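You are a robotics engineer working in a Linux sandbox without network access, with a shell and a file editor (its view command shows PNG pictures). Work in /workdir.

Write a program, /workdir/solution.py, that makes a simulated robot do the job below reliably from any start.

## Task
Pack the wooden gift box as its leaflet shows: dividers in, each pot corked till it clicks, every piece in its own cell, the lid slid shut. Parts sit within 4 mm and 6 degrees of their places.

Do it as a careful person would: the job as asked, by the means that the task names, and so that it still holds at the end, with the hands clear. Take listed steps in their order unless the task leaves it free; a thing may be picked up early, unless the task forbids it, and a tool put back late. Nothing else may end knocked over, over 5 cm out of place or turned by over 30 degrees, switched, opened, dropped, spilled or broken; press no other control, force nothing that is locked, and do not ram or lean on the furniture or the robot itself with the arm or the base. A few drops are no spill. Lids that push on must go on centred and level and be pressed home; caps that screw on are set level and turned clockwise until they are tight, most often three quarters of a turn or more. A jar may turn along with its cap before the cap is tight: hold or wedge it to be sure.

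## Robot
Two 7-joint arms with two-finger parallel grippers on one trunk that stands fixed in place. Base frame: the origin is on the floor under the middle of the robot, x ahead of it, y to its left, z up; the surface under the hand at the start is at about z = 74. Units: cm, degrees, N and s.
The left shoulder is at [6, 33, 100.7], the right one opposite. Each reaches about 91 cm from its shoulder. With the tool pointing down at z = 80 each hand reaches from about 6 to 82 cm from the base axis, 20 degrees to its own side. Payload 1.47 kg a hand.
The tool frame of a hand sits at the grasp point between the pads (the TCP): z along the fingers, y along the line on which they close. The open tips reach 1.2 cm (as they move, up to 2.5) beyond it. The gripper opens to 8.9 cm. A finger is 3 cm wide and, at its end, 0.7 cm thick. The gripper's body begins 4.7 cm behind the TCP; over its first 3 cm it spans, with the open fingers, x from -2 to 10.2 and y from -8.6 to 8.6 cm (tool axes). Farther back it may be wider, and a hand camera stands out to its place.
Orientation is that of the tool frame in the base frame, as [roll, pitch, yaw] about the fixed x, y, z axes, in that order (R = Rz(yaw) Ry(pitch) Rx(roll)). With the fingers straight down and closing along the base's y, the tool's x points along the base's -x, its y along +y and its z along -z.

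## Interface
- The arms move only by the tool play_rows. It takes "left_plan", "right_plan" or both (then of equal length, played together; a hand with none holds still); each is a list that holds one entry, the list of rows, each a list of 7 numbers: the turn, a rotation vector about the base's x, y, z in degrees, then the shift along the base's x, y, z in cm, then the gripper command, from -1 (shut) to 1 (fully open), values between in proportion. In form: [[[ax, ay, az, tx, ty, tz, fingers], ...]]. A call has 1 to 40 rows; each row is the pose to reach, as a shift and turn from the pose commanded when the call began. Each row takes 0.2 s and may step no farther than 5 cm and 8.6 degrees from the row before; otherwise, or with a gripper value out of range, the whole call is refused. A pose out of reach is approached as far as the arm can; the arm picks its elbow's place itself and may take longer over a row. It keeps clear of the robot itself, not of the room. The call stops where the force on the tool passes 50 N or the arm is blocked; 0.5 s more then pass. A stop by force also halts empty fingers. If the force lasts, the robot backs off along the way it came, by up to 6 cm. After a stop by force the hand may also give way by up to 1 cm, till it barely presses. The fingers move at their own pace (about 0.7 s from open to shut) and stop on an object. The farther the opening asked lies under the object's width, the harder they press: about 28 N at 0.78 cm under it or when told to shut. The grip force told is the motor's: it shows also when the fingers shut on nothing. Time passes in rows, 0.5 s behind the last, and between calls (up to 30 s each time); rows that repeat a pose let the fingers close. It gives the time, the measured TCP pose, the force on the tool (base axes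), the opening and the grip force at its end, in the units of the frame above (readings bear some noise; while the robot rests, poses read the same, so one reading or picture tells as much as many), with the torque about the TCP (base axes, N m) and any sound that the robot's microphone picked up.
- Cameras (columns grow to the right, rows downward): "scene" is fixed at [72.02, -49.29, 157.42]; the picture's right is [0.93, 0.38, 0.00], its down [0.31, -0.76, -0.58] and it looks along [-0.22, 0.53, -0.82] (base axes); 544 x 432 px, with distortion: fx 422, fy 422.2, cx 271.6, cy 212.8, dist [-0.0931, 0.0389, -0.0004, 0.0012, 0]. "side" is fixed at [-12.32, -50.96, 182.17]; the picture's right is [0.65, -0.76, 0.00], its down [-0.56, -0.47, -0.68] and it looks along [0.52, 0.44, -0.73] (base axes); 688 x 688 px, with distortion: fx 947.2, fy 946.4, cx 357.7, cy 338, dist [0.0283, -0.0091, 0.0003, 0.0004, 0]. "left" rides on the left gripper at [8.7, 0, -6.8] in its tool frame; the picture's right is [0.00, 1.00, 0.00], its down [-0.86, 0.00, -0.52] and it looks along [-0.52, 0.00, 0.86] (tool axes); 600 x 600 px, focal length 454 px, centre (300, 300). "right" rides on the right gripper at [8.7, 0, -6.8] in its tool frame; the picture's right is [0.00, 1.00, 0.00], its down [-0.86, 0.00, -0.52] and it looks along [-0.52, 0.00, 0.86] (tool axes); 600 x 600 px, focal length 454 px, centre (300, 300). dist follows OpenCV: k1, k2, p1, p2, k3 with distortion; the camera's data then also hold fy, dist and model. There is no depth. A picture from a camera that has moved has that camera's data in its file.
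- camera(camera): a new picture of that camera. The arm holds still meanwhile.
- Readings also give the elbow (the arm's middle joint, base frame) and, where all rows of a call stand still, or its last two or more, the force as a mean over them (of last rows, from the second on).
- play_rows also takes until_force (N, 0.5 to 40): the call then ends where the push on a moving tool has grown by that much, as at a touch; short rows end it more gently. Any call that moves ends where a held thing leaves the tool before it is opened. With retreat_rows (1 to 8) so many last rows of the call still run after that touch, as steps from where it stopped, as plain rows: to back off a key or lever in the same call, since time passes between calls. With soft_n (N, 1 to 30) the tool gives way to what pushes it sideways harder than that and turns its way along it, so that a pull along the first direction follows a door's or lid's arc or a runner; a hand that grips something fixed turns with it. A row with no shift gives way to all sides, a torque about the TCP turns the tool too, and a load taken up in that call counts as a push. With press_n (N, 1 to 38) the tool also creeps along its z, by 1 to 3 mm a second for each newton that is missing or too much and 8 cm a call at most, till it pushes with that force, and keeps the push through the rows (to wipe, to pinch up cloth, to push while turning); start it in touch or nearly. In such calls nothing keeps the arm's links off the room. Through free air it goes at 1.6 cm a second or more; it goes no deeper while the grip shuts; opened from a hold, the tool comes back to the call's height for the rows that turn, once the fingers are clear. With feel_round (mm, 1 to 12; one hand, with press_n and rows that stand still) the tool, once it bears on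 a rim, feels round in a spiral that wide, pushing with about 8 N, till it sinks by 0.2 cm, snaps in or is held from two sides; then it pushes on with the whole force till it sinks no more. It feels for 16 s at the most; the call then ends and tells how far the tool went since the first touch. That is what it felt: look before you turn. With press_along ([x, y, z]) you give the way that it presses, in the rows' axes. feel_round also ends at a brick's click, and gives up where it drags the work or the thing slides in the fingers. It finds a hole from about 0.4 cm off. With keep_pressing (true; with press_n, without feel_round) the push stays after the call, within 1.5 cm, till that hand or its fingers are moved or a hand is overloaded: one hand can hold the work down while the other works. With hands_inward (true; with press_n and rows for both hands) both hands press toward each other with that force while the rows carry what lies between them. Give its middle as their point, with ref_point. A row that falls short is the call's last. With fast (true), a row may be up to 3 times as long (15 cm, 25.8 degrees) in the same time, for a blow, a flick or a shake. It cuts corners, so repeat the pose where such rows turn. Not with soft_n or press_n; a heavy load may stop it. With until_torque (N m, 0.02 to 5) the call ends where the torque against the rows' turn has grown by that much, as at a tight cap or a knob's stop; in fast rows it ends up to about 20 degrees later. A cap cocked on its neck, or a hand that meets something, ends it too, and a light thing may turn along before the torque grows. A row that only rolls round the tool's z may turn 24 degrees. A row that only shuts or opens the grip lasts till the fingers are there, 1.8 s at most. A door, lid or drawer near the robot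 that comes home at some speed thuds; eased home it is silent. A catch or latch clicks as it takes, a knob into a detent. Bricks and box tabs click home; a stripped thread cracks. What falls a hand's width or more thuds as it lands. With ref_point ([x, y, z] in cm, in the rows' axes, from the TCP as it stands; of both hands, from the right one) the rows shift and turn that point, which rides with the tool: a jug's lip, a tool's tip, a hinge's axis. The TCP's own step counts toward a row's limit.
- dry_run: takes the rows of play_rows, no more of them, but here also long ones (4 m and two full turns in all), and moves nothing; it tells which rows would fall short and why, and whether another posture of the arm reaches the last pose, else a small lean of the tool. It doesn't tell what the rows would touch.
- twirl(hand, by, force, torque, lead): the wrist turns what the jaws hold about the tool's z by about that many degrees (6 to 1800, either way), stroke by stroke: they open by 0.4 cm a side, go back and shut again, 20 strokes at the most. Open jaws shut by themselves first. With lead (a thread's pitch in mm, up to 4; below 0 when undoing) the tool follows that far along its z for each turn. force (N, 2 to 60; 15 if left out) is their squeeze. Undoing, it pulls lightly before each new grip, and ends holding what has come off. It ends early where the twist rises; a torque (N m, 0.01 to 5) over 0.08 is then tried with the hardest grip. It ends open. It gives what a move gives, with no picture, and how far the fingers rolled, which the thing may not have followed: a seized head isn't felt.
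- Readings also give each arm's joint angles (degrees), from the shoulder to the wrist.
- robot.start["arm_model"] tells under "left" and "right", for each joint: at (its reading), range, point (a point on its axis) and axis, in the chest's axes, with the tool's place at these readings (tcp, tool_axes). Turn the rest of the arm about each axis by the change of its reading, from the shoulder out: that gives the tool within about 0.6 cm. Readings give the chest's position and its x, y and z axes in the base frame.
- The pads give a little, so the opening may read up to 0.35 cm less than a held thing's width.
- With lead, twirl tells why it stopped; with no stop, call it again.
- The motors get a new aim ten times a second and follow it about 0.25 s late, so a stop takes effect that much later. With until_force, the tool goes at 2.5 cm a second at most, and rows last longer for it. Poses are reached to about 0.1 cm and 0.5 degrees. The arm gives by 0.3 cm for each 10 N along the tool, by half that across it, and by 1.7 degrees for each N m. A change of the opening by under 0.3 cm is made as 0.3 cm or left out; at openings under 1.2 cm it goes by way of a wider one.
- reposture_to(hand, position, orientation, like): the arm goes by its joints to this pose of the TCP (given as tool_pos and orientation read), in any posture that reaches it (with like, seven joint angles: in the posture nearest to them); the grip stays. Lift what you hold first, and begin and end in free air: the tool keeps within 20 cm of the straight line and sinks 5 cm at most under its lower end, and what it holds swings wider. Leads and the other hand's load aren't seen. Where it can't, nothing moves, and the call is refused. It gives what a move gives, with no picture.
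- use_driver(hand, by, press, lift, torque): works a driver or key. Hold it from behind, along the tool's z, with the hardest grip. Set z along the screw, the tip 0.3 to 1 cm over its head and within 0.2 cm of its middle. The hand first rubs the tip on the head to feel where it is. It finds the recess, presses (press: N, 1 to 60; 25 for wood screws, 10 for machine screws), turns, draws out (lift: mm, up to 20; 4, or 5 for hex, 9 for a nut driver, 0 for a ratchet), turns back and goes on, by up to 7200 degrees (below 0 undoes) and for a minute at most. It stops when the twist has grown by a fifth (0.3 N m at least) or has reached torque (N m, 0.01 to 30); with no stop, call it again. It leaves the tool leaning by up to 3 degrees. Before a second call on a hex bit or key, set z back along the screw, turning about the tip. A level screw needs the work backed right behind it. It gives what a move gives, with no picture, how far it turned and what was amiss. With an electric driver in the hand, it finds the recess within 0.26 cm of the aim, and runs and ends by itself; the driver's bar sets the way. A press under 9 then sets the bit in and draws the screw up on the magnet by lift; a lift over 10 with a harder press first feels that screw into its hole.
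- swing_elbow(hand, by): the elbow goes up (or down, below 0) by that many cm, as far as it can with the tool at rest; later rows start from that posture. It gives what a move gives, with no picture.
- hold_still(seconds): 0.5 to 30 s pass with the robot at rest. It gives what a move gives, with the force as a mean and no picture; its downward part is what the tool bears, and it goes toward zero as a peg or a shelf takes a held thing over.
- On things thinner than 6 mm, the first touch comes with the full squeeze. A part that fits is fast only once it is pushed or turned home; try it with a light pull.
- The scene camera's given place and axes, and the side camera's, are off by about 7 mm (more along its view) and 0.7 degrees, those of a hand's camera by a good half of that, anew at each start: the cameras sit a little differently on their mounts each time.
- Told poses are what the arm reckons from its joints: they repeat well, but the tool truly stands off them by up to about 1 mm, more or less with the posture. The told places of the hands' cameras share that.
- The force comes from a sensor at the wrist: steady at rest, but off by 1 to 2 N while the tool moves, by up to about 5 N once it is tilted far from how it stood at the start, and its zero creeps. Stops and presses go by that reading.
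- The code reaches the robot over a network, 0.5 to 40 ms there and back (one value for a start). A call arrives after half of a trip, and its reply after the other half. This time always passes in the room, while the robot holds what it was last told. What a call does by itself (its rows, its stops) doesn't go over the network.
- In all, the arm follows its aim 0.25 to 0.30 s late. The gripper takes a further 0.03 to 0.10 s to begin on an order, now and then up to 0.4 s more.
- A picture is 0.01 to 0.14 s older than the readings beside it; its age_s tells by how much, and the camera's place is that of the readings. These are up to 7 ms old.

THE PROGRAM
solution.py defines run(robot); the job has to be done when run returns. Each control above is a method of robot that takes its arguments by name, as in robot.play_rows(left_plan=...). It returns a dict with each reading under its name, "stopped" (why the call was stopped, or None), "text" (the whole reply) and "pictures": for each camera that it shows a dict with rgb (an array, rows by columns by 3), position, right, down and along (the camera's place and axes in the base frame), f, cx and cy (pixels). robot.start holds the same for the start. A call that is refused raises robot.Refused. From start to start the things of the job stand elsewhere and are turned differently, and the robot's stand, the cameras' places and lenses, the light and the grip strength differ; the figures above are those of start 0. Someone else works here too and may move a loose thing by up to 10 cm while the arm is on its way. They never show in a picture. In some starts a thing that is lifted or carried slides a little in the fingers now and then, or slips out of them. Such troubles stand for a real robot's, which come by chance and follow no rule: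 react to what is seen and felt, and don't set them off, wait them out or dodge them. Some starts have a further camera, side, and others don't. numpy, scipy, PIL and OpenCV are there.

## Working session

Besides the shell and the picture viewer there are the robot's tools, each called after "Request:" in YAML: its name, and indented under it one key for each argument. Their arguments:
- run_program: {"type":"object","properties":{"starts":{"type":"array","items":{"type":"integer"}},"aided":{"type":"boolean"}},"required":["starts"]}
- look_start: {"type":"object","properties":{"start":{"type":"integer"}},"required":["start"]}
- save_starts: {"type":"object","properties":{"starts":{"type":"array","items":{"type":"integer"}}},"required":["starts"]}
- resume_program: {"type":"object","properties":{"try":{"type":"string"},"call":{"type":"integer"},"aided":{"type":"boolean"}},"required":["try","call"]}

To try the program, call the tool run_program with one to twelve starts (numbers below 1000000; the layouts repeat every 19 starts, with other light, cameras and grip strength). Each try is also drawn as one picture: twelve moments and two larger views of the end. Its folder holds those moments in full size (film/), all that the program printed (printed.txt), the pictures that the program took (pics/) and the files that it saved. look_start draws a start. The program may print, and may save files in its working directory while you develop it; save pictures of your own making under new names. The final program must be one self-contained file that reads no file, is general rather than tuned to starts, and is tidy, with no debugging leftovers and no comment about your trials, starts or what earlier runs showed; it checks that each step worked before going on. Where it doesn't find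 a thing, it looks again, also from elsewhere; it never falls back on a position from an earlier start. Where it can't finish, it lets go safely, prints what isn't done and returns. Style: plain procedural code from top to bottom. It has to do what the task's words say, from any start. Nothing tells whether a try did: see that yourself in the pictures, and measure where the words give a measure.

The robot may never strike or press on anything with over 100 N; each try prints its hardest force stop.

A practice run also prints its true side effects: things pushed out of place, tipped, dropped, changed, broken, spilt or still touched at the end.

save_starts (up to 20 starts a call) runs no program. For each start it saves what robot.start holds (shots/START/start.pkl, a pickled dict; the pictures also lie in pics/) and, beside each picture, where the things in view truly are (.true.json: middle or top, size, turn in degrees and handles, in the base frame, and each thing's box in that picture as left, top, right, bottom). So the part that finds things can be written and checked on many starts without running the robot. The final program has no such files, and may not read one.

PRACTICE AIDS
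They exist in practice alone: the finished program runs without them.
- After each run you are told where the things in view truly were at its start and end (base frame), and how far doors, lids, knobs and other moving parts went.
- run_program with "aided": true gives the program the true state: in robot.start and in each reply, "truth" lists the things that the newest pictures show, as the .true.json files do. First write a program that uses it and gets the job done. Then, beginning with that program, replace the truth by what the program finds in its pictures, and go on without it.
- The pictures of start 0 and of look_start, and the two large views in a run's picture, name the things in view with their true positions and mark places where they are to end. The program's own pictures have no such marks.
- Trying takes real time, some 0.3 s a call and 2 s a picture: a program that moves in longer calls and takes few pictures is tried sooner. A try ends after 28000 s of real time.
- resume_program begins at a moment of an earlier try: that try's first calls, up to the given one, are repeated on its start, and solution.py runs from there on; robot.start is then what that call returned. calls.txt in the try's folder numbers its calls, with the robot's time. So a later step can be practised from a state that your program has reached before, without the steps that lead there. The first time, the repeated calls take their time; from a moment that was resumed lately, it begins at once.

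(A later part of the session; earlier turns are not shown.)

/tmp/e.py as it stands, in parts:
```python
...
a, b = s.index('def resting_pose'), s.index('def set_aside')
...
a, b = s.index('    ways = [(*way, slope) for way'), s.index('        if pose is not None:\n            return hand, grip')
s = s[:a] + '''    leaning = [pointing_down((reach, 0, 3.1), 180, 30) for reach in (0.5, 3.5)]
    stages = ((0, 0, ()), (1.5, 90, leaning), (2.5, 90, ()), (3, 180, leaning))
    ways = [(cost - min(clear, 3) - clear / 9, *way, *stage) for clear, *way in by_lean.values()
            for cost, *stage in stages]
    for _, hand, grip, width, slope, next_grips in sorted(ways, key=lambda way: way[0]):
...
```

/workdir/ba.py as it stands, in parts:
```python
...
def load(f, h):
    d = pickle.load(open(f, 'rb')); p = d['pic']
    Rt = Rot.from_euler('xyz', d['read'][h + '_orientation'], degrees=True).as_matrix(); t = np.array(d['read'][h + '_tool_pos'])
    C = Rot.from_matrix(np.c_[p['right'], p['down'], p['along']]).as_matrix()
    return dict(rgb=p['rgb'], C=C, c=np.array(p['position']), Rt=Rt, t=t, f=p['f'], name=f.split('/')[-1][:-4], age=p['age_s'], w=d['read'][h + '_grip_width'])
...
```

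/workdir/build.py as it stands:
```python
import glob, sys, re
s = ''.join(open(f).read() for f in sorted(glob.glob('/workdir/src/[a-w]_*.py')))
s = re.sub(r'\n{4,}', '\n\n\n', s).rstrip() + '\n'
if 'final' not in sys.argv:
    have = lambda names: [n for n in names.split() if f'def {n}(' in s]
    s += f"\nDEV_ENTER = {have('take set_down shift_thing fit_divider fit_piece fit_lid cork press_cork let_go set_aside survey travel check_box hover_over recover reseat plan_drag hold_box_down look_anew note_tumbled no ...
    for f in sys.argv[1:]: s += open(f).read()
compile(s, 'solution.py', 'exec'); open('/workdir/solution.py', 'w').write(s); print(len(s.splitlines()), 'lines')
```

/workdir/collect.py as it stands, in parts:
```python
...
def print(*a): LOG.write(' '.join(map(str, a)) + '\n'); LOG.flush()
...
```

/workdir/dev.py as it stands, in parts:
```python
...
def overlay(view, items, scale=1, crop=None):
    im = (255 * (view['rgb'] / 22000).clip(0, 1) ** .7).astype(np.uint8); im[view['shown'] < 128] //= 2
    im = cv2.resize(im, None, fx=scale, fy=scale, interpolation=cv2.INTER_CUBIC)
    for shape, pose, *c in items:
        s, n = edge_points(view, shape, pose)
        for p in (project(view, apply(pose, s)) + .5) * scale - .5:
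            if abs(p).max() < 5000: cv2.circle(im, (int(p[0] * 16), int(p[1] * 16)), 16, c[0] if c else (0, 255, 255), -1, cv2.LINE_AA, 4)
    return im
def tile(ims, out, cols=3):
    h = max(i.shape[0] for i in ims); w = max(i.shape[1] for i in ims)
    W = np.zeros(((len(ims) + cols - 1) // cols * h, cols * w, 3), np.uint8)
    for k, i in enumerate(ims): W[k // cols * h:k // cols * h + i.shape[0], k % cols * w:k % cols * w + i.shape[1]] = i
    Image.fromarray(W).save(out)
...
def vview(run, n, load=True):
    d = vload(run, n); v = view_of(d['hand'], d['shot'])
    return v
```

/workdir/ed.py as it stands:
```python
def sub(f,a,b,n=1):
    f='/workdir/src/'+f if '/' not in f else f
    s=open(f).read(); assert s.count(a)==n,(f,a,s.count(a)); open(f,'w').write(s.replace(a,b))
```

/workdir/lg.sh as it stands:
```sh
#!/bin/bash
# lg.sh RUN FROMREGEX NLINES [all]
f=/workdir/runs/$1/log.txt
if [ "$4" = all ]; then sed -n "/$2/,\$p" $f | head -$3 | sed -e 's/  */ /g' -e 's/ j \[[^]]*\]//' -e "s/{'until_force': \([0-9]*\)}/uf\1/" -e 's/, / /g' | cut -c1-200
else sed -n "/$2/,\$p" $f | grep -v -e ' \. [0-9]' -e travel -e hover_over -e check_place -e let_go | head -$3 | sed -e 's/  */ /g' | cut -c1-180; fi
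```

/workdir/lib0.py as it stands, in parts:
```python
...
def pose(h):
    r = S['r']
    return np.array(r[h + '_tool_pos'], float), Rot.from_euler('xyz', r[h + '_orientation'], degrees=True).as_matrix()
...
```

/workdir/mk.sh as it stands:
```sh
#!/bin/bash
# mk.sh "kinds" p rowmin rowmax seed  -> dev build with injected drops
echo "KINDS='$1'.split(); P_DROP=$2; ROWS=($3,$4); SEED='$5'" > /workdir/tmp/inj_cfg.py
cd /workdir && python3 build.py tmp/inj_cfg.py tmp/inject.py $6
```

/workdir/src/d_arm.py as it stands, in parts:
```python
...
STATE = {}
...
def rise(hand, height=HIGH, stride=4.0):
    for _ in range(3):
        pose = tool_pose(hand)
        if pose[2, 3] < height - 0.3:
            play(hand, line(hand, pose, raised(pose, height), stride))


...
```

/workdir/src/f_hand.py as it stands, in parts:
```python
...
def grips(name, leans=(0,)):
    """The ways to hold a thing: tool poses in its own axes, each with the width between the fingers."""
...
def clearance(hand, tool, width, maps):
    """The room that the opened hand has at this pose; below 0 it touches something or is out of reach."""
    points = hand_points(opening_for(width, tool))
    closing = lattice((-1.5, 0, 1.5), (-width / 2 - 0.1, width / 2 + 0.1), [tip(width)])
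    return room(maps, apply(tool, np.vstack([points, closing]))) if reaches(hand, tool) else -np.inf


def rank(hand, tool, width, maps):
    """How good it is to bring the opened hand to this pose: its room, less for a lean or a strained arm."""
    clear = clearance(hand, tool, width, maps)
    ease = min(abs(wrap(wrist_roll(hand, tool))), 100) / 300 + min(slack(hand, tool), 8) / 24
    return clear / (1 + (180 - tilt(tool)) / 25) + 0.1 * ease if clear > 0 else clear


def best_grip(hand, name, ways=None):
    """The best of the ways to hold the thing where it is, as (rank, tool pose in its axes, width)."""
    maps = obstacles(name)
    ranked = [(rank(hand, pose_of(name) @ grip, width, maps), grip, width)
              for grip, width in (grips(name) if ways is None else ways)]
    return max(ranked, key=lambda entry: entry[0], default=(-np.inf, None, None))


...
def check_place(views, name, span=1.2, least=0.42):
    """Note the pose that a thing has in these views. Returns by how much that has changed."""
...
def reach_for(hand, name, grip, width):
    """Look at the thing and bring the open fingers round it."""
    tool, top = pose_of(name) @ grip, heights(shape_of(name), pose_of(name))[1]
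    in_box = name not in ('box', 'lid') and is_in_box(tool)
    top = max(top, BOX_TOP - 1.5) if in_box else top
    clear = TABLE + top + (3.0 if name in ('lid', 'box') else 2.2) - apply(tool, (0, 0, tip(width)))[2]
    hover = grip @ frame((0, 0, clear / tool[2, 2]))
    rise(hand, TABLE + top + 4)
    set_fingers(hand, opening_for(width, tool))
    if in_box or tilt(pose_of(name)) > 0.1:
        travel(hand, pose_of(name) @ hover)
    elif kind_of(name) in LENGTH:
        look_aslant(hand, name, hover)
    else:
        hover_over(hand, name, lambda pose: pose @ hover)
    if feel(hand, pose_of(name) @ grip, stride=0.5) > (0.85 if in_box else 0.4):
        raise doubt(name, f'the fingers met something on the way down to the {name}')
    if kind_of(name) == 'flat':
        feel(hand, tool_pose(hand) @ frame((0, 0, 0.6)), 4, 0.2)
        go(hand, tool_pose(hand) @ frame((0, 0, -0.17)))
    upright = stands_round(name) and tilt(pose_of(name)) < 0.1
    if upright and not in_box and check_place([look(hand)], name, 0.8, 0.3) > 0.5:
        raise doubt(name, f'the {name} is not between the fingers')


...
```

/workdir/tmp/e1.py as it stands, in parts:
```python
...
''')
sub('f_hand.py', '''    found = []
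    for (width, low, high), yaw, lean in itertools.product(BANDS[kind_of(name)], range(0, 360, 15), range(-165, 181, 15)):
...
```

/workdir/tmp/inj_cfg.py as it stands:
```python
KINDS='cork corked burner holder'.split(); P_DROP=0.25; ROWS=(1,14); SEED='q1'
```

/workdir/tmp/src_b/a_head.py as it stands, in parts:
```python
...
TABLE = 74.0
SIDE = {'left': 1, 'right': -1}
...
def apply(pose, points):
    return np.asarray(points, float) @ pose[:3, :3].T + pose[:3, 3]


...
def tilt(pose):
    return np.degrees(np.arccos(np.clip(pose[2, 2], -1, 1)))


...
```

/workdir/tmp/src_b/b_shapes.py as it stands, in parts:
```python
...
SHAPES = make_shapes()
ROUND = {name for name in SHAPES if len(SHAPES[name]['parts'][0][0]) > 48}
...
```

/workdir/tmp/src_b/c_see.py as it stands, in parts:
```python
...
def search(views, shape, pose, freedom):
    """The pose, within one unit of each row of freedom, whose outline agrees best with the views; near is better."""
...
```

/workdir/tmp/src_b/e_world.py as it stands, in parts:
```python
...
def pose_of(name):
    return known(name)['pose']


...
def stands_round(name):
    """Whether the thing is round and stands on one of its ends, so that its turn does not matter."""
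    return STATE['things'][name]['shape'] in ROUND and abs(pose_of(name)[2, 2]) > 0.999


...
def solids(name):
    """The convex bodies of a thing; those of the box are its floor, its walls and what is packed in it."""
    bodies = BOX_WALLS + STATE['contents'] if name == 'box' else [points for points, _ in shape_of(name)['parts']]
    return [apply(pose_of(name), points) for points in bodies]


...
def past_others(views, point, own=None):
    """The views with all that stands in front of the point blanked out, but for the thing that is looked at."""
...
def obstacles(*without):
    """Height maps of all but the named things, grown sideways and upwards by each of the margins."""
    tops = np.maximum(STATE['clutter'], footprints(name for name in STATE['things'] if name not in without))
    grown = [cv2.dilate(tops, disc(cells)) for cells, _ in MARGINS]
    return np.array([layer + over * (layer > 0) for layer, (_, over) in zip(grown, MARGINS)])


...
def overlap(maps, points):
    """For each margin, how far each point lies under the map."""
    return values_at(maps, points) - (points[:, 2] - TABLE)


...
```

```bash
cd /workdir && ./lg.sh 029_start335 'cork yellow pot' 14 | cut -c1-150; cat > /tmp/a.py <<'E'
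exec(open('/workdir/dev.py').read())
v = vview('029_start335', 63); n='cork 2'
w = past_others([v], solids(n)[0].mean(axis=0), n)[0]
tile([overlay(v, [(SHAPES['cork'], pose_of(n))]), overlay(w, [])], '/workdir/tmp/a.png', 2)
E
python3 /tmp/a.py; grep -n "def blank_front" -A22 src/c_see.py
```

```text
 550.5 cork yellow pot
 550.5 take left cork 2 [0.00 -0.00 3.13 y-210.0 t0.0] 2.74
 560.1 pic 62 left
 560.1 fit ['cork'] ([53.28 8.57 74.00 y0.0 t0.0] 0.71) moved [0. 0.03 0.05 0. ] err [0.08 0.17 0.04] 145.0
 562.3 feel left [53.28 8.57 77.13 y-210.0 t0.0] -> 0.03
 562.3 pic 63 left
 562.3 fit ['cork'] ([53.28 8.57 74.00 y0.0 t0.0] 0.00) moved [0. 0. 0. 0.] err [0.08 0.17 0.04] 145.0
 562.3 TROUBLE the cork 2 is not where it was
 562.3 look_anew
 565.9 survey
 569.2 pic 64 left
 572.2 pic 65 left
 575.0 pic 66 left
 577.4 pic 67 left
85:def blank_front(view, points, place):
86-    """Mark as unseen what lies behind that part of a convex body which is on the camera's side of the place."""
87-    ahead = (points - place)[:, :2] @ (view['camera'][:3, 3] - place)[:2]
88-    front, back = points[ahead > 0], points[ahead <= 0]
89-    if len(front) and points[:, 2].max() > place[2] - 0.5:
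90-        share = ahead[ahead > 0, None] / (ahead[ahead > 0, None] - ahead[ahead <= 0])
91-        cuts = front[:, None] + share[..., None] * (back - front[:, None])
92-        blank(view, np.vstack([front, cuts.reshape(-1, 3)]), 2)
93-
94-
95-def blank_fingers(view, margin):
96-    reach, half = tip(view['width']), view['width'] / 2
97-    for side in (1, -1):
98-        for xs, ys, zs in (((-1.5, 1.5), (0, 0.65), (0, -3.8)), ((-1.3, 1.3), (0, 1.25), (-1.5, -5.2)),
99-                           ((-1.6, 1.6), (0.3, 1.9), (-3.2, -5.2)), ((-1.6, 1.6), (0.3, 4.0), (-4.4, -7))):
100-            blank(view, apply(view['tool'], block(xs, side * (half + np.array(ys)), reach + np.array(zs))), margin)
101-
102-
103-def silhouette(view, shape, pose):
104-    """For each part: points on its outline (in the shape's axes), their outward normals in the picture, its colour."""
105-    found, covers, side = [], [], (view['camera'] - pose)[:3, 3] @ pose[:3, 2]
106-    for points, colour in sorted(shape['parts'], key=lambda part: -side * part[0][:, 2].max()):
107-        uv = project(view, apply(pose, points))
```

View /workdir/tmp/a.png

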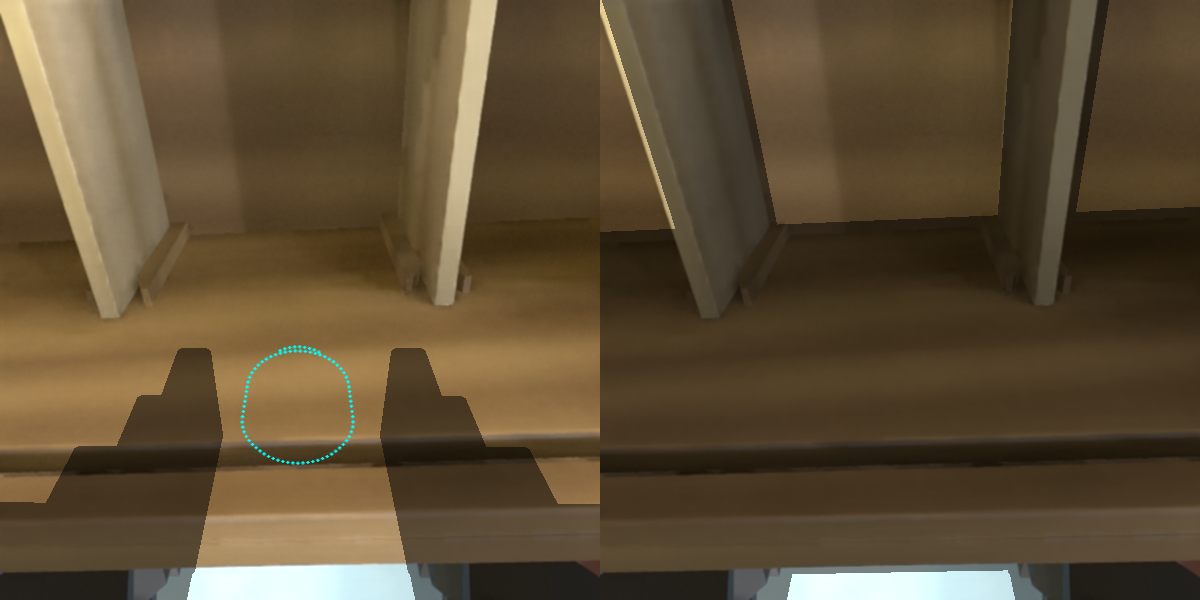

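```bash
cd /workdir && cat > /tmp/e.py <<'E'
exec(open('/workdir/ed.py').read())
sub('f_hand.py', '''def rank(hand, tool, width, maps):
    """How good it is to bring the opened hand to this pose: its room, less for a lean or a strained arm."""
    clear = clearance(hand, tool, width, maps)
''', '''def is_hidden(tool, point, maps):
    """Whether something stands between the point and the camera of a hand at this pose."""
    return overlap(maps[2], np.linspace(apply(tool, (8.7, 0, -6.8)), point, 30)).max() > 0


def rank(hand, tool, width, maps):
    """How good this pose is for the opened hand: its room, less for a blocked view, a lean or a strained arm."""
    clear = clearance(hand, tool, width, maps)
    if clear <= 0:
        return clear
    clear -= 0.6 * is_hidden(tool, apply(tool, (0, 0, 1.5)), maps)
''')
sub('f_hand.py', " + 0.1 * ease if clear > 0 else clear", " + 0.1 * ease")
sub('f_hand.py', '''    rise(hand, TABLE + top + 4)
''', '''    upright = stands_round(name) and tilt(pose_of(name)) < 0.1 and not in_box
    maps, pads = obstacles(name), apply(tool, (0, 0, 1.5))
    rise(hand, TABLE + top + 4)
''')
sub('f_hand.py', "    if in_box or tilt(pose_of(name)) > 0.1:\n", "    if in_box or tilt(pose_of(name)) > 0.1 or upright and is_hidden(pose_of(name) @ hover, pads, maps):\n")
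sub('f_hand.py', '''    upright = stands_round(name) and tilt(pose_of(name)) < 0.1
    if upright and not in_box and check_place(''', '''    if upright and not is_hidden(tool, pads, maps) and check_place(''')
sub('f_hand.py', '"""Look at the thing and bring the open fingers round it."""', '"""Bring the open fingers round the thing, looking at it on the way where the camera can see it."""')
E
python3 /tmp/e.py; cat > /tmp/a.py <<'E'
exec(open('/workdir/dev.py').read())
f = sorted(glob.glob('/workdir/runs/029_start335/s*.pkl'))[2]
STATE.update(pickle.load(open(f,'rb'))); n='cork 2'; maps=obstacles(n)
for h in SIDE: print(h, [f"{rank(h, pose_of(n)@g, w, maps):.1f}{'h'*int(is_hidden(pose_of(n)@g, apply(pose_of(n)@g,(0,0,1.5)), maps))}" for g,w in grips(n)[::2]])
# how often is the best grip hidden in the first layouts
k=t=0
for f in sorted(glob.glob('/workdir/runs/02[23]_start3*/s016.pkl')):
    STATE.update(pickle.load(open(f,'rb')))
    for n in STATE['things']:
        if STATE['things'][n]['shape'] in ROUND:
            for h in SIDE:
                r,g,w=best_grip(h,n)
                if r>-9: t+=1; k+=is_hidden(pose_of(n)@g, apply(pose_of(n)@g,(0,0,1.5)), obstacles(n)); assert r>0.5,(f,n,h,r)
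print(k,t)
E
python3 /tmp/a.py; awk 'length>120' src/[a-w]*.py; grep -n "^def fit\b" -A32 src/c_see.py | head -60
```

```text
left ['-0.1h', '-0.1', '-0.1', '-0.1', '-0.1', '-0.0', '-inf', '-inf', '-0.0', '-0.1', '-0.1', '-0.1', '-0.1h', '-0.1h', '-0.1h', '1.4h', '1.4h', '-0.1h']
right ['-0.1h', '-0.1', '-0.1', '-0.1', '-0.1', '-0.0', '3.0', '2.0', '-0.0', '-inf', '-inf', '-0.1', '-0.1h', '-0.1h', '-0.1h', '1.4h', '1.4h', '-0.1h']
1 379
209:def fit(views, shape, pose, freedom):
210-    """The best pose near the given one, with a score from 0 to 1 for its colours and its edges."""
211-    found = [refine(views, shape, start, freedom) for start in (pose, search(views, shape, pose, freedom))]
212-    return max(((pose, (agreement(views, shape, pose, np.zeros((1, 6)), 0.18)[0] + met) / 2) for pose, met in found),
213-               key=lambda entry: entry[1])
214-
215-
216-def calibrate(views, box):
217-    """Fit the mount of one hand's camera and the box's pose together. Returns both and the share of edges met."""
218-    shape, slide = SHAPES['box'], on_table(1, 1)
219-    values = np.zeros(9)
220-    for span, reach in ((1.6, 2), (0.5, 2), (0, 4), (0, 2.5), (0, 2)):
221-        found = []
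222-        for view in views:
223-            view = {**view, 'camera': view['camera'] @ nudged(np.eye(4), values[:6])}
224-            pose = nudged(box, values[6:] @ slide)
225-            if span:
226-                pose = search([view], shape, pose, np.eye(6)[3:] * span)
227-                pose, _ = refine([view], shape, pose, np.diag([1, 1, 1, 0.5, 0.5, 0.5]))
228-            found.append(edge_hits(view, shape, pose, reach))
229-
230-        def errors(trial):
231-            mount, pose = nudged(np.eye(4), trial[:6]), nudged(box, trial[6:] @ slide)
232-            return np.concatenate([misses({**view, 'camera': view['camera'] @ mount}, pose, f)
233-                                   for view, f in zip(views, found)] + [trial * 0.5])
234-        result = least_squares(errors, values, loss='cauchy', f_scale=2 if span else 0.6, ftol=1e-5)
235-        values = result.x
236-    met = (abs(result.fun[:-9]) < 1).sum() / (sum(f[3] for f in found) + 50)
237-    return nudged(np.eye(4), values[:6]), nudged(box, values[6:] @ slide), met
238-
239-
240-# ---------------------------------------------------------------- finding things on the table
241-
```

```bash
cd /workdir && cat > tmp/scores.py <<'E'
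import re, glob, collections, numpy as np
D = collections.defaultdict(list)
for f in sorted(glob.glob('/workdir/runs/0[2-9]*/log.txt')):
    ctx = '?'
    for l in open(f):
        m = re.search(r' hover_over \w+ .*? \. ?([\d.]*)$', l)
        if m: ctx = 'hover' + m.group(1)
        elif re.search(r' (feel|check_box|survey|note_in_box) ?', l): ctx = re.search(r' (feel|check_box|survey|note_in_box) ?', l).group(1)
        m = re.search(r"fit \['(.*?)'\] \(\[.*?\] ([\d.]+)\) moved .*? err \[(.*?)\]", l)
        if m and ctx not in ('survey', 'note_in_box'):
            e = np.array(m.group(3).split(), float)
            if np.hypot(*e[:2]) < 1.5: D[m.group(1).split()[-1], ctx].append((float(m.group(2)), np.hypot(*e[:2]), f[14:26]))
for k, v in sorted(D.items()):
    s = sorted(x[0] for x in v); e = sorted(x[1] for x in v)
    if len(v) > 20: print(k, len(v), 'low', s[:4], 'med', s[len(s)//2], 'err max', np.round(e[-3:], 2), min(v)[2])
E
python3 tmp/scores.py
```

```text
('box', 'check_box') 91 low [0.66, 0.68, 0.74, 0.74] med 0.86 err max [0.18 0.18 0.21] 023_start314
('box', 'hover') 47 low [0.77, 0.8, 0.81, 0.81] med 0.88 err max [0.14 0.15 0.16] 022_start308
('box', 'hover0.33') 150 low [0.48, 0.51, 0.52, 0.53] med 0.86 err max [0.2  0.2  0.23] 027_start337
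('box', 'hover0.40') 90 low [0.67, 0.67, 0.69, 0.69] med 0.81 err max [0.16 0.19 0.2 ] 020_start112
('box', 'hover0.50') 428 low [0.68, 0.69, 0.69, 0.7] med 0.91 err max [0.21 0.22 0.23] 020_start108
('burner', 'feel') 56 low [0.62, 0.62, 0.62, 0.63] med 0.66 err max [0.2  0.21 0.21] 020_start108
('burner', 'hover') 56 low [0.62, 0.64, 0.64, 0.64] med 0.69 err max [0.18 0.23 0.24] 027_start334
('cork', 'feel') 235 low [0.0, 0.0, 0.0, 0.0] med 0.76 err max [0.28 0.3  0.35] 029_start335
('cork', 'hover') 235 low [0.68, 0.7, 0.71, 0.71] med 0.9 err max [0.24 0.25 0.32] 029_start340
('corked', 'feel') 195 low [0.49, 0.54, 0.57, 0.57] med 0.71 err max [0.26 0.26 0.26] 020_start113
('corked', 'hover') 197 low [0.59, 0.63, 0.66, 0.66] med 0.8 err max [0.25 0.25 0.26] 020_start113
('corked', 'hover0.30') 207 low [0.61, 0.68, 0.69, 0.7] med 0.82 err max [0.21 0.23 0.24] 023_start317
('holder', 'feel') 57 low [0.65, 0.65, 0.66, 0.66] med 0.76 err max [0.16 0.2  0.22] 020_start113
('holder', 'hover') 57 low [0.69, 0.69, 0.71, 0.74] med 0.81 err max [0.17 0.2  0.23] 022_start306
('lid', 'check_box') 45 low [0.45, 0.46, 0.48, 0.49] med 0.57 err max [0.17 0.17 0.18] 023_start312
('lid', 'hover') 74 low [0.66, 0.67, 0.67, 0.67] med 0.72 err max [0.22 0.3  0.36] 023_start315
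('long', 'check_box') 33 low [0.67, 0.73, 0.73, 0.75] med 0.78 err max [0.13 0.14 0.15] 020_start108
('pot', 'hover0.35') 202 low [0.03, 0.62, 0.63, 0.63] med 0.82 err max [0.21 0.22 0.22] 020_start108
('short', 'feel') 99 low [0.55, 0.63, 0.64, 0.66] med 0.76 err max [0.13 0.15 0.16] 020_start108
```

```bash
cd /workdir; ./mk.sh "long short lid" 0.3 3 16 q2
```

```text
2157 lines
```

Request:
run_program:
  starts: [344,345,346,347,348,349,350,351]
  aided: true

```text
start 344: the program ran to its end; ended at 1188 s after 508 calls; force stops 0; side effects: none; picture: runs/030_start344/film.png
truly, at the start (base frame, cm): gift box middle [62.4, 15.6, 77.7], turned 101.0 degrees; long divider middle [56.5, 34.1, 76.1], turned 0.0 degrees; short divider middle [56.5, 30.5, 76.1], turned 0.0 degrees; short divider middle [56.5, 26.9, 76.1], turned 0.0 degrees; red pot middle [37.6, -15.0, 76.2], turned -11.0 degrees; green pot middle [39.7, 2.6, 76.2], turned 88.0 degrees; purple pot middle [39.6, 32.9, 76.2], turned -41.0 degrees; yellow pot middle [39.3, 11.5, 76.2], turned 13.0 degrees; brass burner middle [45.0, -8.2, 76.8], turned -61.0 degrees; match holder middle [48.4, 7.9, 76.8], turned -59.0 degrees; sliding lid middle [59.5, -13.4, 75.0], turned -104.0 degrees; cork middle [45.9, -21.2, 75.0], turned -180.0 degrees; cork middle [45.2, 23.4, 75.0], turned 119.0 degrees; cork middle [51.5, 0.5, 75.0], turned -107.0 degrees; cork middle [37.4, -25.7, 75.0], turned 30.0 degrees; sandal packet middle [43.5, 45.5, 75.1], turned -87.0 degrees
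truly, at the end (base frame, cm): gift box middle [61.4, 11.8, 77.7], turned 103.0 degrees; long divider middle [61.4, 11.8, 76.3], turned 103.0 degrees; short divider middle [62.0, 9.2, 76.3], turned -166.0 degrees; short divider middle [61.0, 16.2, 77.8], turned 13.0 degrees; red pot middle [37.6, -15.0, 76.2], turned -11.0 degrees; green pot middle [39.7, 2.6, 76.2], turned 88.0 degrees; purple pot middle [39.6, 32.9, 76.2], turned -41.0 degrees; yellow pot middle [39.3, 11.5, 76.2], turned 13.0 degrees; brass burner middle [45.0, -8.2, 76.8], turned -61.0 degrees; match holder middle [48.4, 7.9, 76.8], turned -59.0 degrees; sliding lid middle [59.5, -13.4, 75.0], turned -104.0 degrees; cork middle [45.9, -21.2, 75.0], turned -180.0 degrees; cork middle [45.2, 23.4, 75.0], turned 119.0 degrees; cork middle [51.5, 0.5, 75.0], turned -107.0 degrees; cork middle [37.4, -25.7, 75.0], turned 30.0 degrees; filling plate middle [37.0, -57.0, 74.5], turned -90.0 degrees
Looking again: the second short divider slipped out of the fingers.
Looking again: the second short divider had to be drawn clear.
Looking again: the fingers cannot get at the second short divider.
Looking again: the fingers cannot get at the second short divider.
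Looking again: the fingers cannot get at the second short divider.
Looking again: the fingers cannot get at the second short divider.
Not done: second short divider, red pot, green pot, burner, match holder, yellow pot, purple pot, lid.
VERDICT BAD short divider [ 1.73 -0.6   1.5 ] tilt 90; sliding lid [-24.33   7.52  -6.65] tilt 0; brass burner [-15.8   23.13  -0.6 ] tilt 0 (12) worst 30.74

start 345: the program ran to its end; ended at 1711 s after 897 calls; force stops 1, the hardest at 50 N; side effects: none; picture: runs/030_start345/film.png
truly, at the start (base frame, cm): gift box middle [70.1, 2.8, 77.7], turned -90.0 degrees; long divider middle [66.5, 24.1, 76.1], turned 0.0 degrees; short divider middle [66.5, 20.5, 76.1], turned 0.0 degrees; short divider middle [66.5, 16.9, 76.1], turned 0.0 degrees; red pot middle [45.9, 7.3, 76.2], turned -47.0 degrees; green pot middle [48.1, 24.2, 76.2], turned -93.0 degrees; purple pot middle [53.6, 13.2, 76.2], turned 1.0 degrees; yellow pot middle [52.9, -22.7, 76.2], turned 176.0 degrees; brass burner middle [45.6, 15.8, 76.8], turned -33.0 degrees; match holder middle [45.2, -27.2, 76.8], turned -111.0 degrees; sliding lid middle [72.7, -25.0, 75.0], turned 82.0 degrees; cork middle [58.1, -5.6, 75.0], turned -116.0 degrees; cork middle [56.7, -28.6, 75.0], turned -167.0 degrees; cork middle [69.8, -10.9, 75.0], turned -4.0 degrees; cork middle [58.2, 7.5, 75.0], turned 145.0 degrees; mould half middle [47.3, -45.0, 76.3], turned -90.0 degrees
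truly, at the end (base frame, cm): gift box middle [62.1, 2.0, 77.7], turned -102.0 degrees; long divider middle [62.1, 2.1, 76.3], turned -102.0 degrees; short divider middle [62.7, 4.6, 76.3], turned -12.0 degrees; short divider middle [57.4, 14.7, 74.1], turned -7.0 degrees; red pot middle [45.1, 7.7, 76.2], turned -45.0 degrees; green pot middle [48.1, 24.2, 76.2], turned -93.0 degrees; purple pot middle [49.7, 0.1, 76.2], turned 120.0 degrees; yellow pot middle [52.9, -22.7, 76.2], turned 176.0 degrees; brass burner middle [54.5, 28.6, 76.8], turned -33.0 degrees; match holder middle [45.2, -27.2, 76.8], turned -111.0 degrees; sliding lid middle [72.7, -25.0, 75.0], turned 82.0 degrees; cork middle [56.0, -11.2, 75.0], turned -117.0 degrees; cork middle [56.7, -28.6, 75.0], turned -167.0 degrees; cork middle [69.8, -10.9, 75.0], turned -4.0 degrees; cork middle [49.6, -12.9, 75.0], turned 145.0 degrees; mould half middle [47.3, -45.0, 76.3], turned -90.0 degrees
truly, parts that move: mailer right front ear turns from 90 (shut) to 0 (open) degrees: -0 at the start, -0 to -0 on the way, -0 at the end
Looking again: the long divider slipped out of the fingers.
Looking again: the purple pot slipped out of the fingers.
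Looking again: the long divider had to be drawn clear.
Looking again: the fingers did not close on the long divider.
Looking again: the fingers met something on the way down to the purple pot.
Looking again: the fingers met something on the way down to the cork 2.
Looking again: the long divider was put down to be gripped anew.
Looking again: the fingers met something on the way down to the purple pot.
Looking again: the purple pot had to be drawn clear.
Looking again: the second short divider slipped out of the fingers.
Looking again: the second short divider had to be drawn clear.
Looking again: the second short divider had to be drawn clear.
Looking again: the fingers did not close on the second short divider.
Looking again: the fingers did not close on the second short divider.
Not done: second short divider, red pot, green pot, burner, match holder, yellow pot, purple pot, lid.
VERDICT BAD short divider [-5.32  0.05 -0.  ] tilt 0; sliding lid [24.01 15.98 -6.65] tilt 0; brass burner [-24.44 -10.31  -0.6 ] tilt 0 (12) worst 34.66

start 346: the program ran to its end; ended at 920 s after 494 calls; force stops 0; side effects: none; picture: runs/030_start346/film.png
truly, at the start (base frame, cm): gift box middle [63.5, -7.5, 77.7], turned 90.0 degrees; long divider middle [61.5, 14.1, 76.1], turned 0.0 degrees; short divider middle [61.5, 10.5, 76.1], turned 0.0 degrees; short divider middle [61.5, 6.9, 76.1], turned 0.0 degrees; red pot middle [44.4, -11.8, 76.2], turned -19.0 degrees; green pot middle [45.0, 15.8, 76.2], turned 137.0 degrees; purple pot middle [40.3, 5.8, 76.2], turned -17.0 degrees; yellow pot middle [41.0, -22.7, 76.2], turned 175.0 degrees; brass burner middle [51.0, -21.0, 76.8], turned 97.0 degrees; match holder middle [52.6, -30.2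, 76.8], turned -51.0 degrees; sliding lid middle [69.3, -29.0, 75.0], turned -87.0 degrees; cork middle [56.1, -45.0, 75.0], turned -64.0 degrees; cork middle [39.9, -31.1, 75.0], turned 60.0 degrees; cork middle [51.5, -37.6, 75.0], turned -171.0 degrees; cork middle [54.0, -13.1, 75.0], turned -101.0 degrees; sandal packet middle [48.5, 25.5, 75.1], turned -87.0 degrees
truly, at the end (base frame, cm): gift box middle [58.2, -6.7, 77.7], turned 89.0 degrees; long divider middle [58.2, -6.7, 76.3], turned 89.0 degrees; short divider middle [58.2, -9.3, 76.3], turned 179.0 degrees; short divider middle [58.2, -4.1, 76.3], turned -1.0 degrees; green pot middle [55.8, -1.2, 76.8], turned 150.0 degrees; purple pot middle [60.8, -1.4, 76.8], turned 11.0 degrees; brass burner middle [60.9, -6.7, 77.4], turned 66.0 degrees; match holder middle [55.5, -6.7, 77.4], turned 18.0 degrees; sliding lid middle [58.2, -6.5, 81.6], turned 89.0 degrees; cork middle [60.8, -1.4, 79.4], turned 30.0 degrees; cork middle [55.5, -11.7, 79.4], turned 117.0 degrees; cork middle [60.7, -12.0, 79.4], turned -92.0 degrees; cork middle [55.8, -1.2, 79.4], turned -48.0 degrees; mould half middle [42.3, -55.0, 76.3], turned -90.0 degrees; mailer front wall middle [41.0, 51.0, 74.1], turned to 0.0 degrees (shut 90.0, open 0.0); mailer right front ear middle [41.2, 40.5, 74.1], turned to -0.0 degrees (shut 90.0, open 0.0)
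truly, parts that move: mailer front wall turns from 90 (shut) to 0 (open) degrees: 0 at the start, 0 to 0 on the way, 0 at the end; mailer right front ear turns from 90 (shut) to 0 (open) degrees: -0 at the start, -0 to -0 on the way, -0 at the end
Looking again: the cork 3 is not where it was.
Looking again: the lid slipped out of the fingers.
The box is packed and shut.
VERDICT ok worst 0.26

start 347: the program ran to its end; ended at 877 s after 452 calls; force stops 0; side effects: none; picture: runs/030_start347/film.png
truly, at the start (base frame, cm): gift box middle [69.8, -9.9, 77.7], turned -61.0 degrees; long divider middle [66.5, 14.1, 76.1], turned 0.0 degrees; short divider middle [66.5, 10.5, 76.1], turned 0.0 degrees; short divider middle [66.5, 6.9, 76.1], turned 0.0 degrees; red pot middle [52.6, 11.4, 76.2], turned 140.0 degrees; green pot middle [44.3, 14.8, 76.2], turned 57.0 degrees; purple pot middle [49.7, 3.3, 76.2], turned 52.0 degrees; yellow pot middle [54.7, -6.5, 76.2], turned -60.0 degrees; brass burner middle [49.2, -23.4, 76.8], turned -117.0 degrees; match holder middle [52.3, -14.8, 76.8], turned -44.0 degrees; sliding lid middle [62.8, -30.7, 75.0], turned 92.0 degrees; cork middle [48.9, -44.9, 75.0], turned 18.0 degrees; cork middle [45.9, -11.0, 75.0], turned 111.0 degrees; cork middle [42.9, -1.3, 75.0], turned 147.0 degrees; cork middle [49.1, -31.7, 75.0], turned -166.0 degrees; sandal packet middle [53.5, 25.5, 75.1], turned -87.0 degrees
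truly, at the end (base frame, cm): gift box middle [58.0, -4.1, 77.7], turned -49.0 degrees; long divider middle [57.1, -2.7, 78.3], turned -26.0 degrees; short divider middle [66.5, 10.5, 76.1], turned 0.0 degrees; short divider middle [66.5, 6.9, 76.1], turned 0.0 degrees; red pot middle [52.6, 11.4, 76.2], turned 140.0 degrees; green pot middle [44.3, 14.8, 76.2], turned 57.0 degrees; purple pot middle [44.9, 6.4, 76.2], turned 52.0 degrees; yellow pot middle [59.2, 19.2, 76.2], turned -60.0 degrees; brass burner middle [49.2, -23.4, 76.8], turned -117.0 degrees; match holder middle [52.3, -14.8, 76.8], turned -44.0 degrees; sliding lid middle [62.8, -30.7, 75.0], turned 92.0 degrees; cork middle [48.9, -44.9, 75.0], turned 18.0 degrees; cork middle [45.9, -11.0, 75.0], turned 111.0 degrees; cork middle [42.9, -1.3, 75.0], turned 147.0 degrees; cork middle [49.1, -31.7, 75.0], turned -166.0 degrees; mould half middle [47.3, -55.0, 76.3], turned -90.0 degrees
truly, parts that move: mailer front wall turns from 90 (shut) to 0 (open) degrees: 0 at the start, 0 to 0 on the way, 0 at the end
Looking again: the long divider slipped out of the fingers.
Looking again: the long divider had to be drawn clear.
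Looking again: the long divider had to be drawn clear.
Looking again: the fingers did not close on the long divider.
Looking again: the long divider had to be drawn clear.
Looking again: the fingers cannot get at the long divider.
Looking again: the fingers cannot get at the long divider.
Looking again: the fingers cannot get at the long divider.
Looking again: the fingers cannot get at the long divider.
Not done: long divider, first short divider, second short divider, red pot, green pot, burner, match holder, yellow pot, purple pot, lid.
VERDICT BAD long divider [-1.65  0.24  2.  ] tilt 97; short divider [-5.38 13.63 -0.2 ] tilt 0; short divider [-0.08 13.63 -0.2 ] tilt 0 (14) worst 28.56

start 348: the program ran to its end; ended at 842 s after 476 calls; force stops 0; side effects: none; picture: runs/030_start348/film.png
truly, at the start (base frame, cm): gift box middle [54.2, 0.3, 77.7], turned -104.0 degrees; long divider middle [51.5, 19.1, 76.1], turned 0.0 degrees; short divider middle [51.5, 15.5, 76.1], turned 0.0 degrees; short divider middle [51.5, 11.9, 76.1], turned 0.0 degrees; red pot middle [41.9, 8.1, 76.2], turned -92.0 degrees; green pot middle [30.4, 33.5, 76.2], turned -177.0 degrees; purple pot middle [40.5, -6.4, 76.2], turned 170.0 degrees; yellow pot middle [33.4, -4.2, 76.2], turned -65.0 degrees; brass burner middle [41.0, -19.3, 76.8], turned 30.0 degrees; match holder middle [31.1, 8.5, 76.8], turned 27.0 degrees; sliding lid middle [53.1, -29.3, 75.0], turned 180.0 degrees; cork middle [38.9, -28.1, 75.0], turned 88.0 degrees; cork middle [32.5, -28.4, 75.0], turned -61.0 degrees; cork middle [33.8, -22.4, 75.0], turned -129.0 degrees; cork middle [56.3, -19.1, 75.0], turned -39.0 degrees; sandal packet middle [38.5, 30.5, 75.1],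 turned -87.0 degrees
truly, at the end (base frame, cm): gift box middle [54.3, -1.7, 77.7], turned -104.0 degrees; long divider middle [54.3, -1.7, 76.3], turned -104.0 degrees; short divider middle [55.0, 0.9, 76.3], turned -14.0 degrees; short divider middle [53.7, -4.2, 76.3], turned -14.0 degrees; red pot middle [58.3, 2.8, 76.8], turned -74.0 degrees; green pot middle [55.7, -7.4, 76.8], turned 180.0 degrees; purple pot middle [50.6, -6.1, 76.8], turned -171.0 degrees; yellow pot middle [53.2, 4.2, 76.8], turned -46.0 degrees; brass burner middle [52.0, -1.0, 77.4], turned 65.0 degrees; match holder middle [57.0, -2.3, 77.4], turned 22.0 degrees; sliding lid middle [54.2, -1.9, 81.6], turned -104.0 degrees; cork middle [50.6, -6.1, 79.4], turned 47.0 degrees; cork middle [53.2, 4.2, 79.4], turned 47.0 degrees; cork middle [55.7, -7.4, 79.4], turned 167.0 degrees; cork middle [58.3, 2.8, 79.4], turned 29.0 degrees; mould half middle [32.3, -50.0, 76.3], turned -90.0 degrees
truly, parts that move: mailer right front ear turns from 90 (shut) to 0 (open) degrees: -0 at the start, -0 to -0 on the way, -0 at the end
Looking again: the lid slipped out of the fingers.
The box is packed and shut.
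VERDICT ok worst 0.28

start 349: the program ran to its end; ended at 862 s after 431 calls; force stops 1, the hardest at 50 N; side effects: none; picture: runs/030_start349/film.png
truly, at the start (base frame, cm): gift box middle [63.1, -9.3, 77.7], turned -53.0 degrees; long divider middle [61.5, 19.1, 76.1], turned 0.0 degrees; short divider middle [61.5, 15.5, 76.1], turned 0.0 degrees; short divider middle [61.5, 11.9, 76.1], turned 0.0 degrees; red pot middle [47.7, -0.9, 76.2], turned -59.0 degrees; green pot middle [41.9, 11.1, 76.2], turned -77.0 degrees; purple pot middle [36.9, -11.9, 76.2], turned 1.0 degrees; yellow pot middle [46.4, -10.6, 76.2], turned 37.0 degrees; brass burner middle [41.0, -35.8, 76.8], turned 82.0 degrees; match holder middle [49.4, -34.3, 76.8], turned -7.0 degrees; sliding lid middle [65.0, -32.2, 75.0], turned 52.0 degrees; cork middle [49.0, 14.9, 75.0], turned -175.0 degrees; cork middle [56.8, 6.2, 75.0], turned 47.0 degrees; cork middle [44.7, -18.6, 75.0], turned -113.0 degrees; cork middle [39.0, -24.2, 75.0], turned 6.0 degrees; sandal packet middle [48.5, 30.5, 75.1], turned -87.0 degrees
truly, at the end (base frame, cm): gift box middle [58.0, -6.1, 77.7], turned -89.0 degrees; long divider middle [58.0, -6.1, 76.3], turned -89.0 degrees; short divider middle [72.8, 6.0, 74.1], turned -16.0 degrees; short divider middle [61.5, 11.9, 76.1], turned 0.0 degrees; red pot middle [47.7, -0.9, 76.2], turned -59.0 degrees; green pot middle [41.9, 11.1, 76.2], turned -77.0 degrees; purple pot middle [36.9, -11.9, 76.2], turned 1.0 degrees; yellow pot middle [46.4, -10.6, 76.2], turned 37.0 degrees; brass burner middle [41.0, -35.8, 76.8], turned 82.0 degrees; match holder middle [49.4, -34.3, 76.8], turned -7.0 degrees; sliding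 lid middle [65.0, -32.2, 75.0], turned 52.0 degrees; cork middle [49.0, 14.9, 75.0], turned -175.0 degrees; cork middle [51.2, 6.4, 75.0], turned 47.0 degrees; cork middle [44.7, -18.6, 75.0], turned -113.0 degrees; cork middle [39.0, -24.2, 75.0], turned 6.0 degrees; mould half middle [42.3, -50.0, 76.3], turned -90.0 degrees
truly, parts that move: mailer right front ear turns from 90 (shut) to 0 (open) degrees: -0 at the start, -0 to -0 on the way, -0 at the end
Looking again: the first short divider slipped out of the fingers.
Looking again: the first short divider had to be drawn clear.
Looking again: the fingers did not close on the first short divider.
Looking again: the fingers did not close on the first short divider.
Looking again: the first short divider had to be drawn clear.
Looking again: the fingers did not close on the first short divider.
Looking again: the fingers did not close on the first short divider.
Not done: first short divider, second short divider, red pot, green pot, burner, match holder, yellow pot, purple pot, lid.
VERDICT BAD short divider [-20.59   3.81  -0.2 ] tilt 0; short divider [-15.29   3.81  -0.2 ] tilt 0; sliding lid [26.02  6.54 -6.65] tilt 0 (13) worst 32.95

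start 350: the program ran to its end; ended at 736 s after 418 calls; force stops 0; side effects: none; picture: runs/030_start350/film.png
truly, at the start (base frame, cm): gift box middle [64.2, 11.8, 77.7], turned -92.0 degrees; long divider middle [61.5, 34.1, 76.1], turned 0.0 degrees; short divider middle [61.5, 30.5, 76.1], turned 0.0 degrees; short divider middle [61.5, 26.9, 76.1], turned 0.0 degrees; red pot middle [40.0, 14.3, 76.2], turned -64.0 degrees; green pot middle [49.1, 33.4, 76.2], turned 17.0 degrees; purple pot middle [44.8, 24.7, 76.2], turned 127.0 degrees; yellow pot middle [53.2, 5.9, 76.2], turned 115.0 degrees; brass burner middle [45.2, -0.3, 76.8], turned 148.0 degrees; match holder middle [52.2, 26.4, 76.8], turned -20.0 degrees; sliding lid middle [62.3, -7.8, 75.0], turned 22.0 degrees; cork middle [39.0, -0.5, 75.0], turned 100.0 degrees; cork middle [41.6, -15.5, 75.0], turned -2.0 degrees; cork middle [47.0, -11.4, 75.0], turned 88.0 degrees; cork middle [39.7, -10.0, 75.0], turned -43.0 degrees; sandal packet middle [48.5, 45.5, 75.1], turned -87.0 degrees
truly, at the end (base frame, cm): gift box middle [60.3, 12.2, 77.7], turned -92.0 degrees; long divider middle [60.3, 12.1, 76.3], turned -92.0 degrees; short divider middle [60.4, 14.8, 76.3], turned -2.0 degrees; short divider middle [60.2, 9.5, 76.3], turned -2.0 degrees; red pot middle [63.1, 17.4, 76.8], turned 25.0 degrees; green pot middle [62.8, 6.8, 76.8], turned 85.0 degrees; purple pot middle [57.5, 6.9, 76.8], turned -144.0 degrees; yellow pot middle [57.9, 17.5, 76.8], turned 122.0 degrees; brass burner middle [57.6, 12.3, 77.4], turned 86.0 degrees; match holder middle [63.0, 12.1, 77.4], turned -12.0 degrees; sliding lid middle [60.2, 11.9, 81.6], turned -92.0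 degrees; cork middle [63.1, 17.4, 79.4], turned -83.0 degrees; cork middle [57.5, 6.9, 79.4], turned 126.0 degrees; cork middle [57.9, 17.5, 79.4], turned -154.0 degrees; cork middle [62.8, 6.8, 79.4], turned -5.0 degrees; filling plate middle [42.0, -57.0, 74.5], turned -90.0 degrees
truly, parts that move: mailer right front ear turns from 90 (shut) to 0 (open) degrees: -0 at the start, -0 to -0 on the way, -0 at the end
Looking again: the lid slipped out of the fingers.
The box is packed and shut.
VERDICT ok worst 0.15

start 351: the program ran to its end; ended at 785 s after 429 calls; force stops 0; side effects: none; picture: runs/030_start351/film.png
truly, at the start (base frame, cm): gift box middle [53.6, -7.5, 77.7], turned 86.0 degrees; long divider middle [56.5, 14.1, 76.1], turned 0.0 degrees; short divider middle [56.5, 10.5, 76.1], turned 0.0 degrees; short divider middle [56.5, 6.9, 76.1], turned 0.0 degrees; red pot middle [47.2, 18.8, 76.2], turned -34.0 degrees; green pot middle [44.9, 6.9, 76.2], turned -136.0 degrees; purple pot middle [35.7, 20.8, 76.2], turned 91.0 degrees; yellow pot middle [35.4, -16.3, 76.2], turned -122.0 degrees; brass burner middle [37.0, 1.5, 76.8], turned -42.0 degrees; match holder middle [67.5, -18.1, 76.8], turned -146.0 degrees; sliding lid middle [62.3, -35.4, 75.0], turned -102.0 degrees; cork middle [38.4, -6.0, 75.0], turned -79.0 degrees; cork middle [48.0, -33.8, 75.0], turned -83.0 degrees; cork middle [48.8, -22.5, 75.0], turned -119.0 degrees; cork middle [36.0, -43.5, 75.0], turned 121.0 degrees; sandal packet middle [43.5, 25.5, 75.1], turned -87.0 degrees
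truly, at the end (base frame, cm): gift box middle [53.8, -8.0, 77.7], turned 86.0 degrees; long divider middle [53.8, -8.0, 76.3], turned 86.0 degrees; short divider middle [54.0, -5.4, 76.3], turned -4.0 degrees; purple pot middle [56.9, -2.9, 76.8], turned 101.0 degrees; brass burner middle [56.6, -8.2, 77.4], turned -16.0 degrees; match holder middle [51.2, -7.9, 77.4], turned -89.0 degrees; sliding lid middle [53.8, -7.8, 81.6], turned 86.0 degrees; cork middle [50.7, -13.1, 79.4], turned -136.0 degrees; cork middle [56.0, -13.5, 79.4], turned -9.0 degrees; cork middle [56.9, -2.9, 79.4], turned -140.0 degrees; mould half middle [37.3, -55.0, 76.3], turned -90.0 degrees; mailer front wall middle [36.0, 51.0, 74.1], turned to 0.0 degrees (shut 90.0, open 0.0); mould half middle [43.8, -55.0, 76.3], turned -90.0 degrees; mailer right front ear middle [36.2, 40.5, 74.1], turned to -0.0 degrees (shut 90.0, open 0.0); mailer left front ear middle [36.2, 61.5, 74.1], turned to -0.0 degrees (shut 90.0, open 0.0); mailer middle [43.5, 51.0, 74.1], turned -90.0 degrees
truly, parts that move: mailer front wall turns from 90 (shut) to 0 (open) degrees: 0 at the start, 0 to 0 on the way, 0 at the end; mailer right front ear turns from 90 (shut) to 0 (open) degrees: -0 at the start, -0 to -0 on the way, -0 at the end; mailer left front ear turns from 90 (shut) to 0 (open) degrees: -0 at the start, -0 to -0 on the way, -0 at the end
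Looking again: the lid slipped out of the fingers.
The box is packed and shut.
VERDICT ok worst 0.16
```

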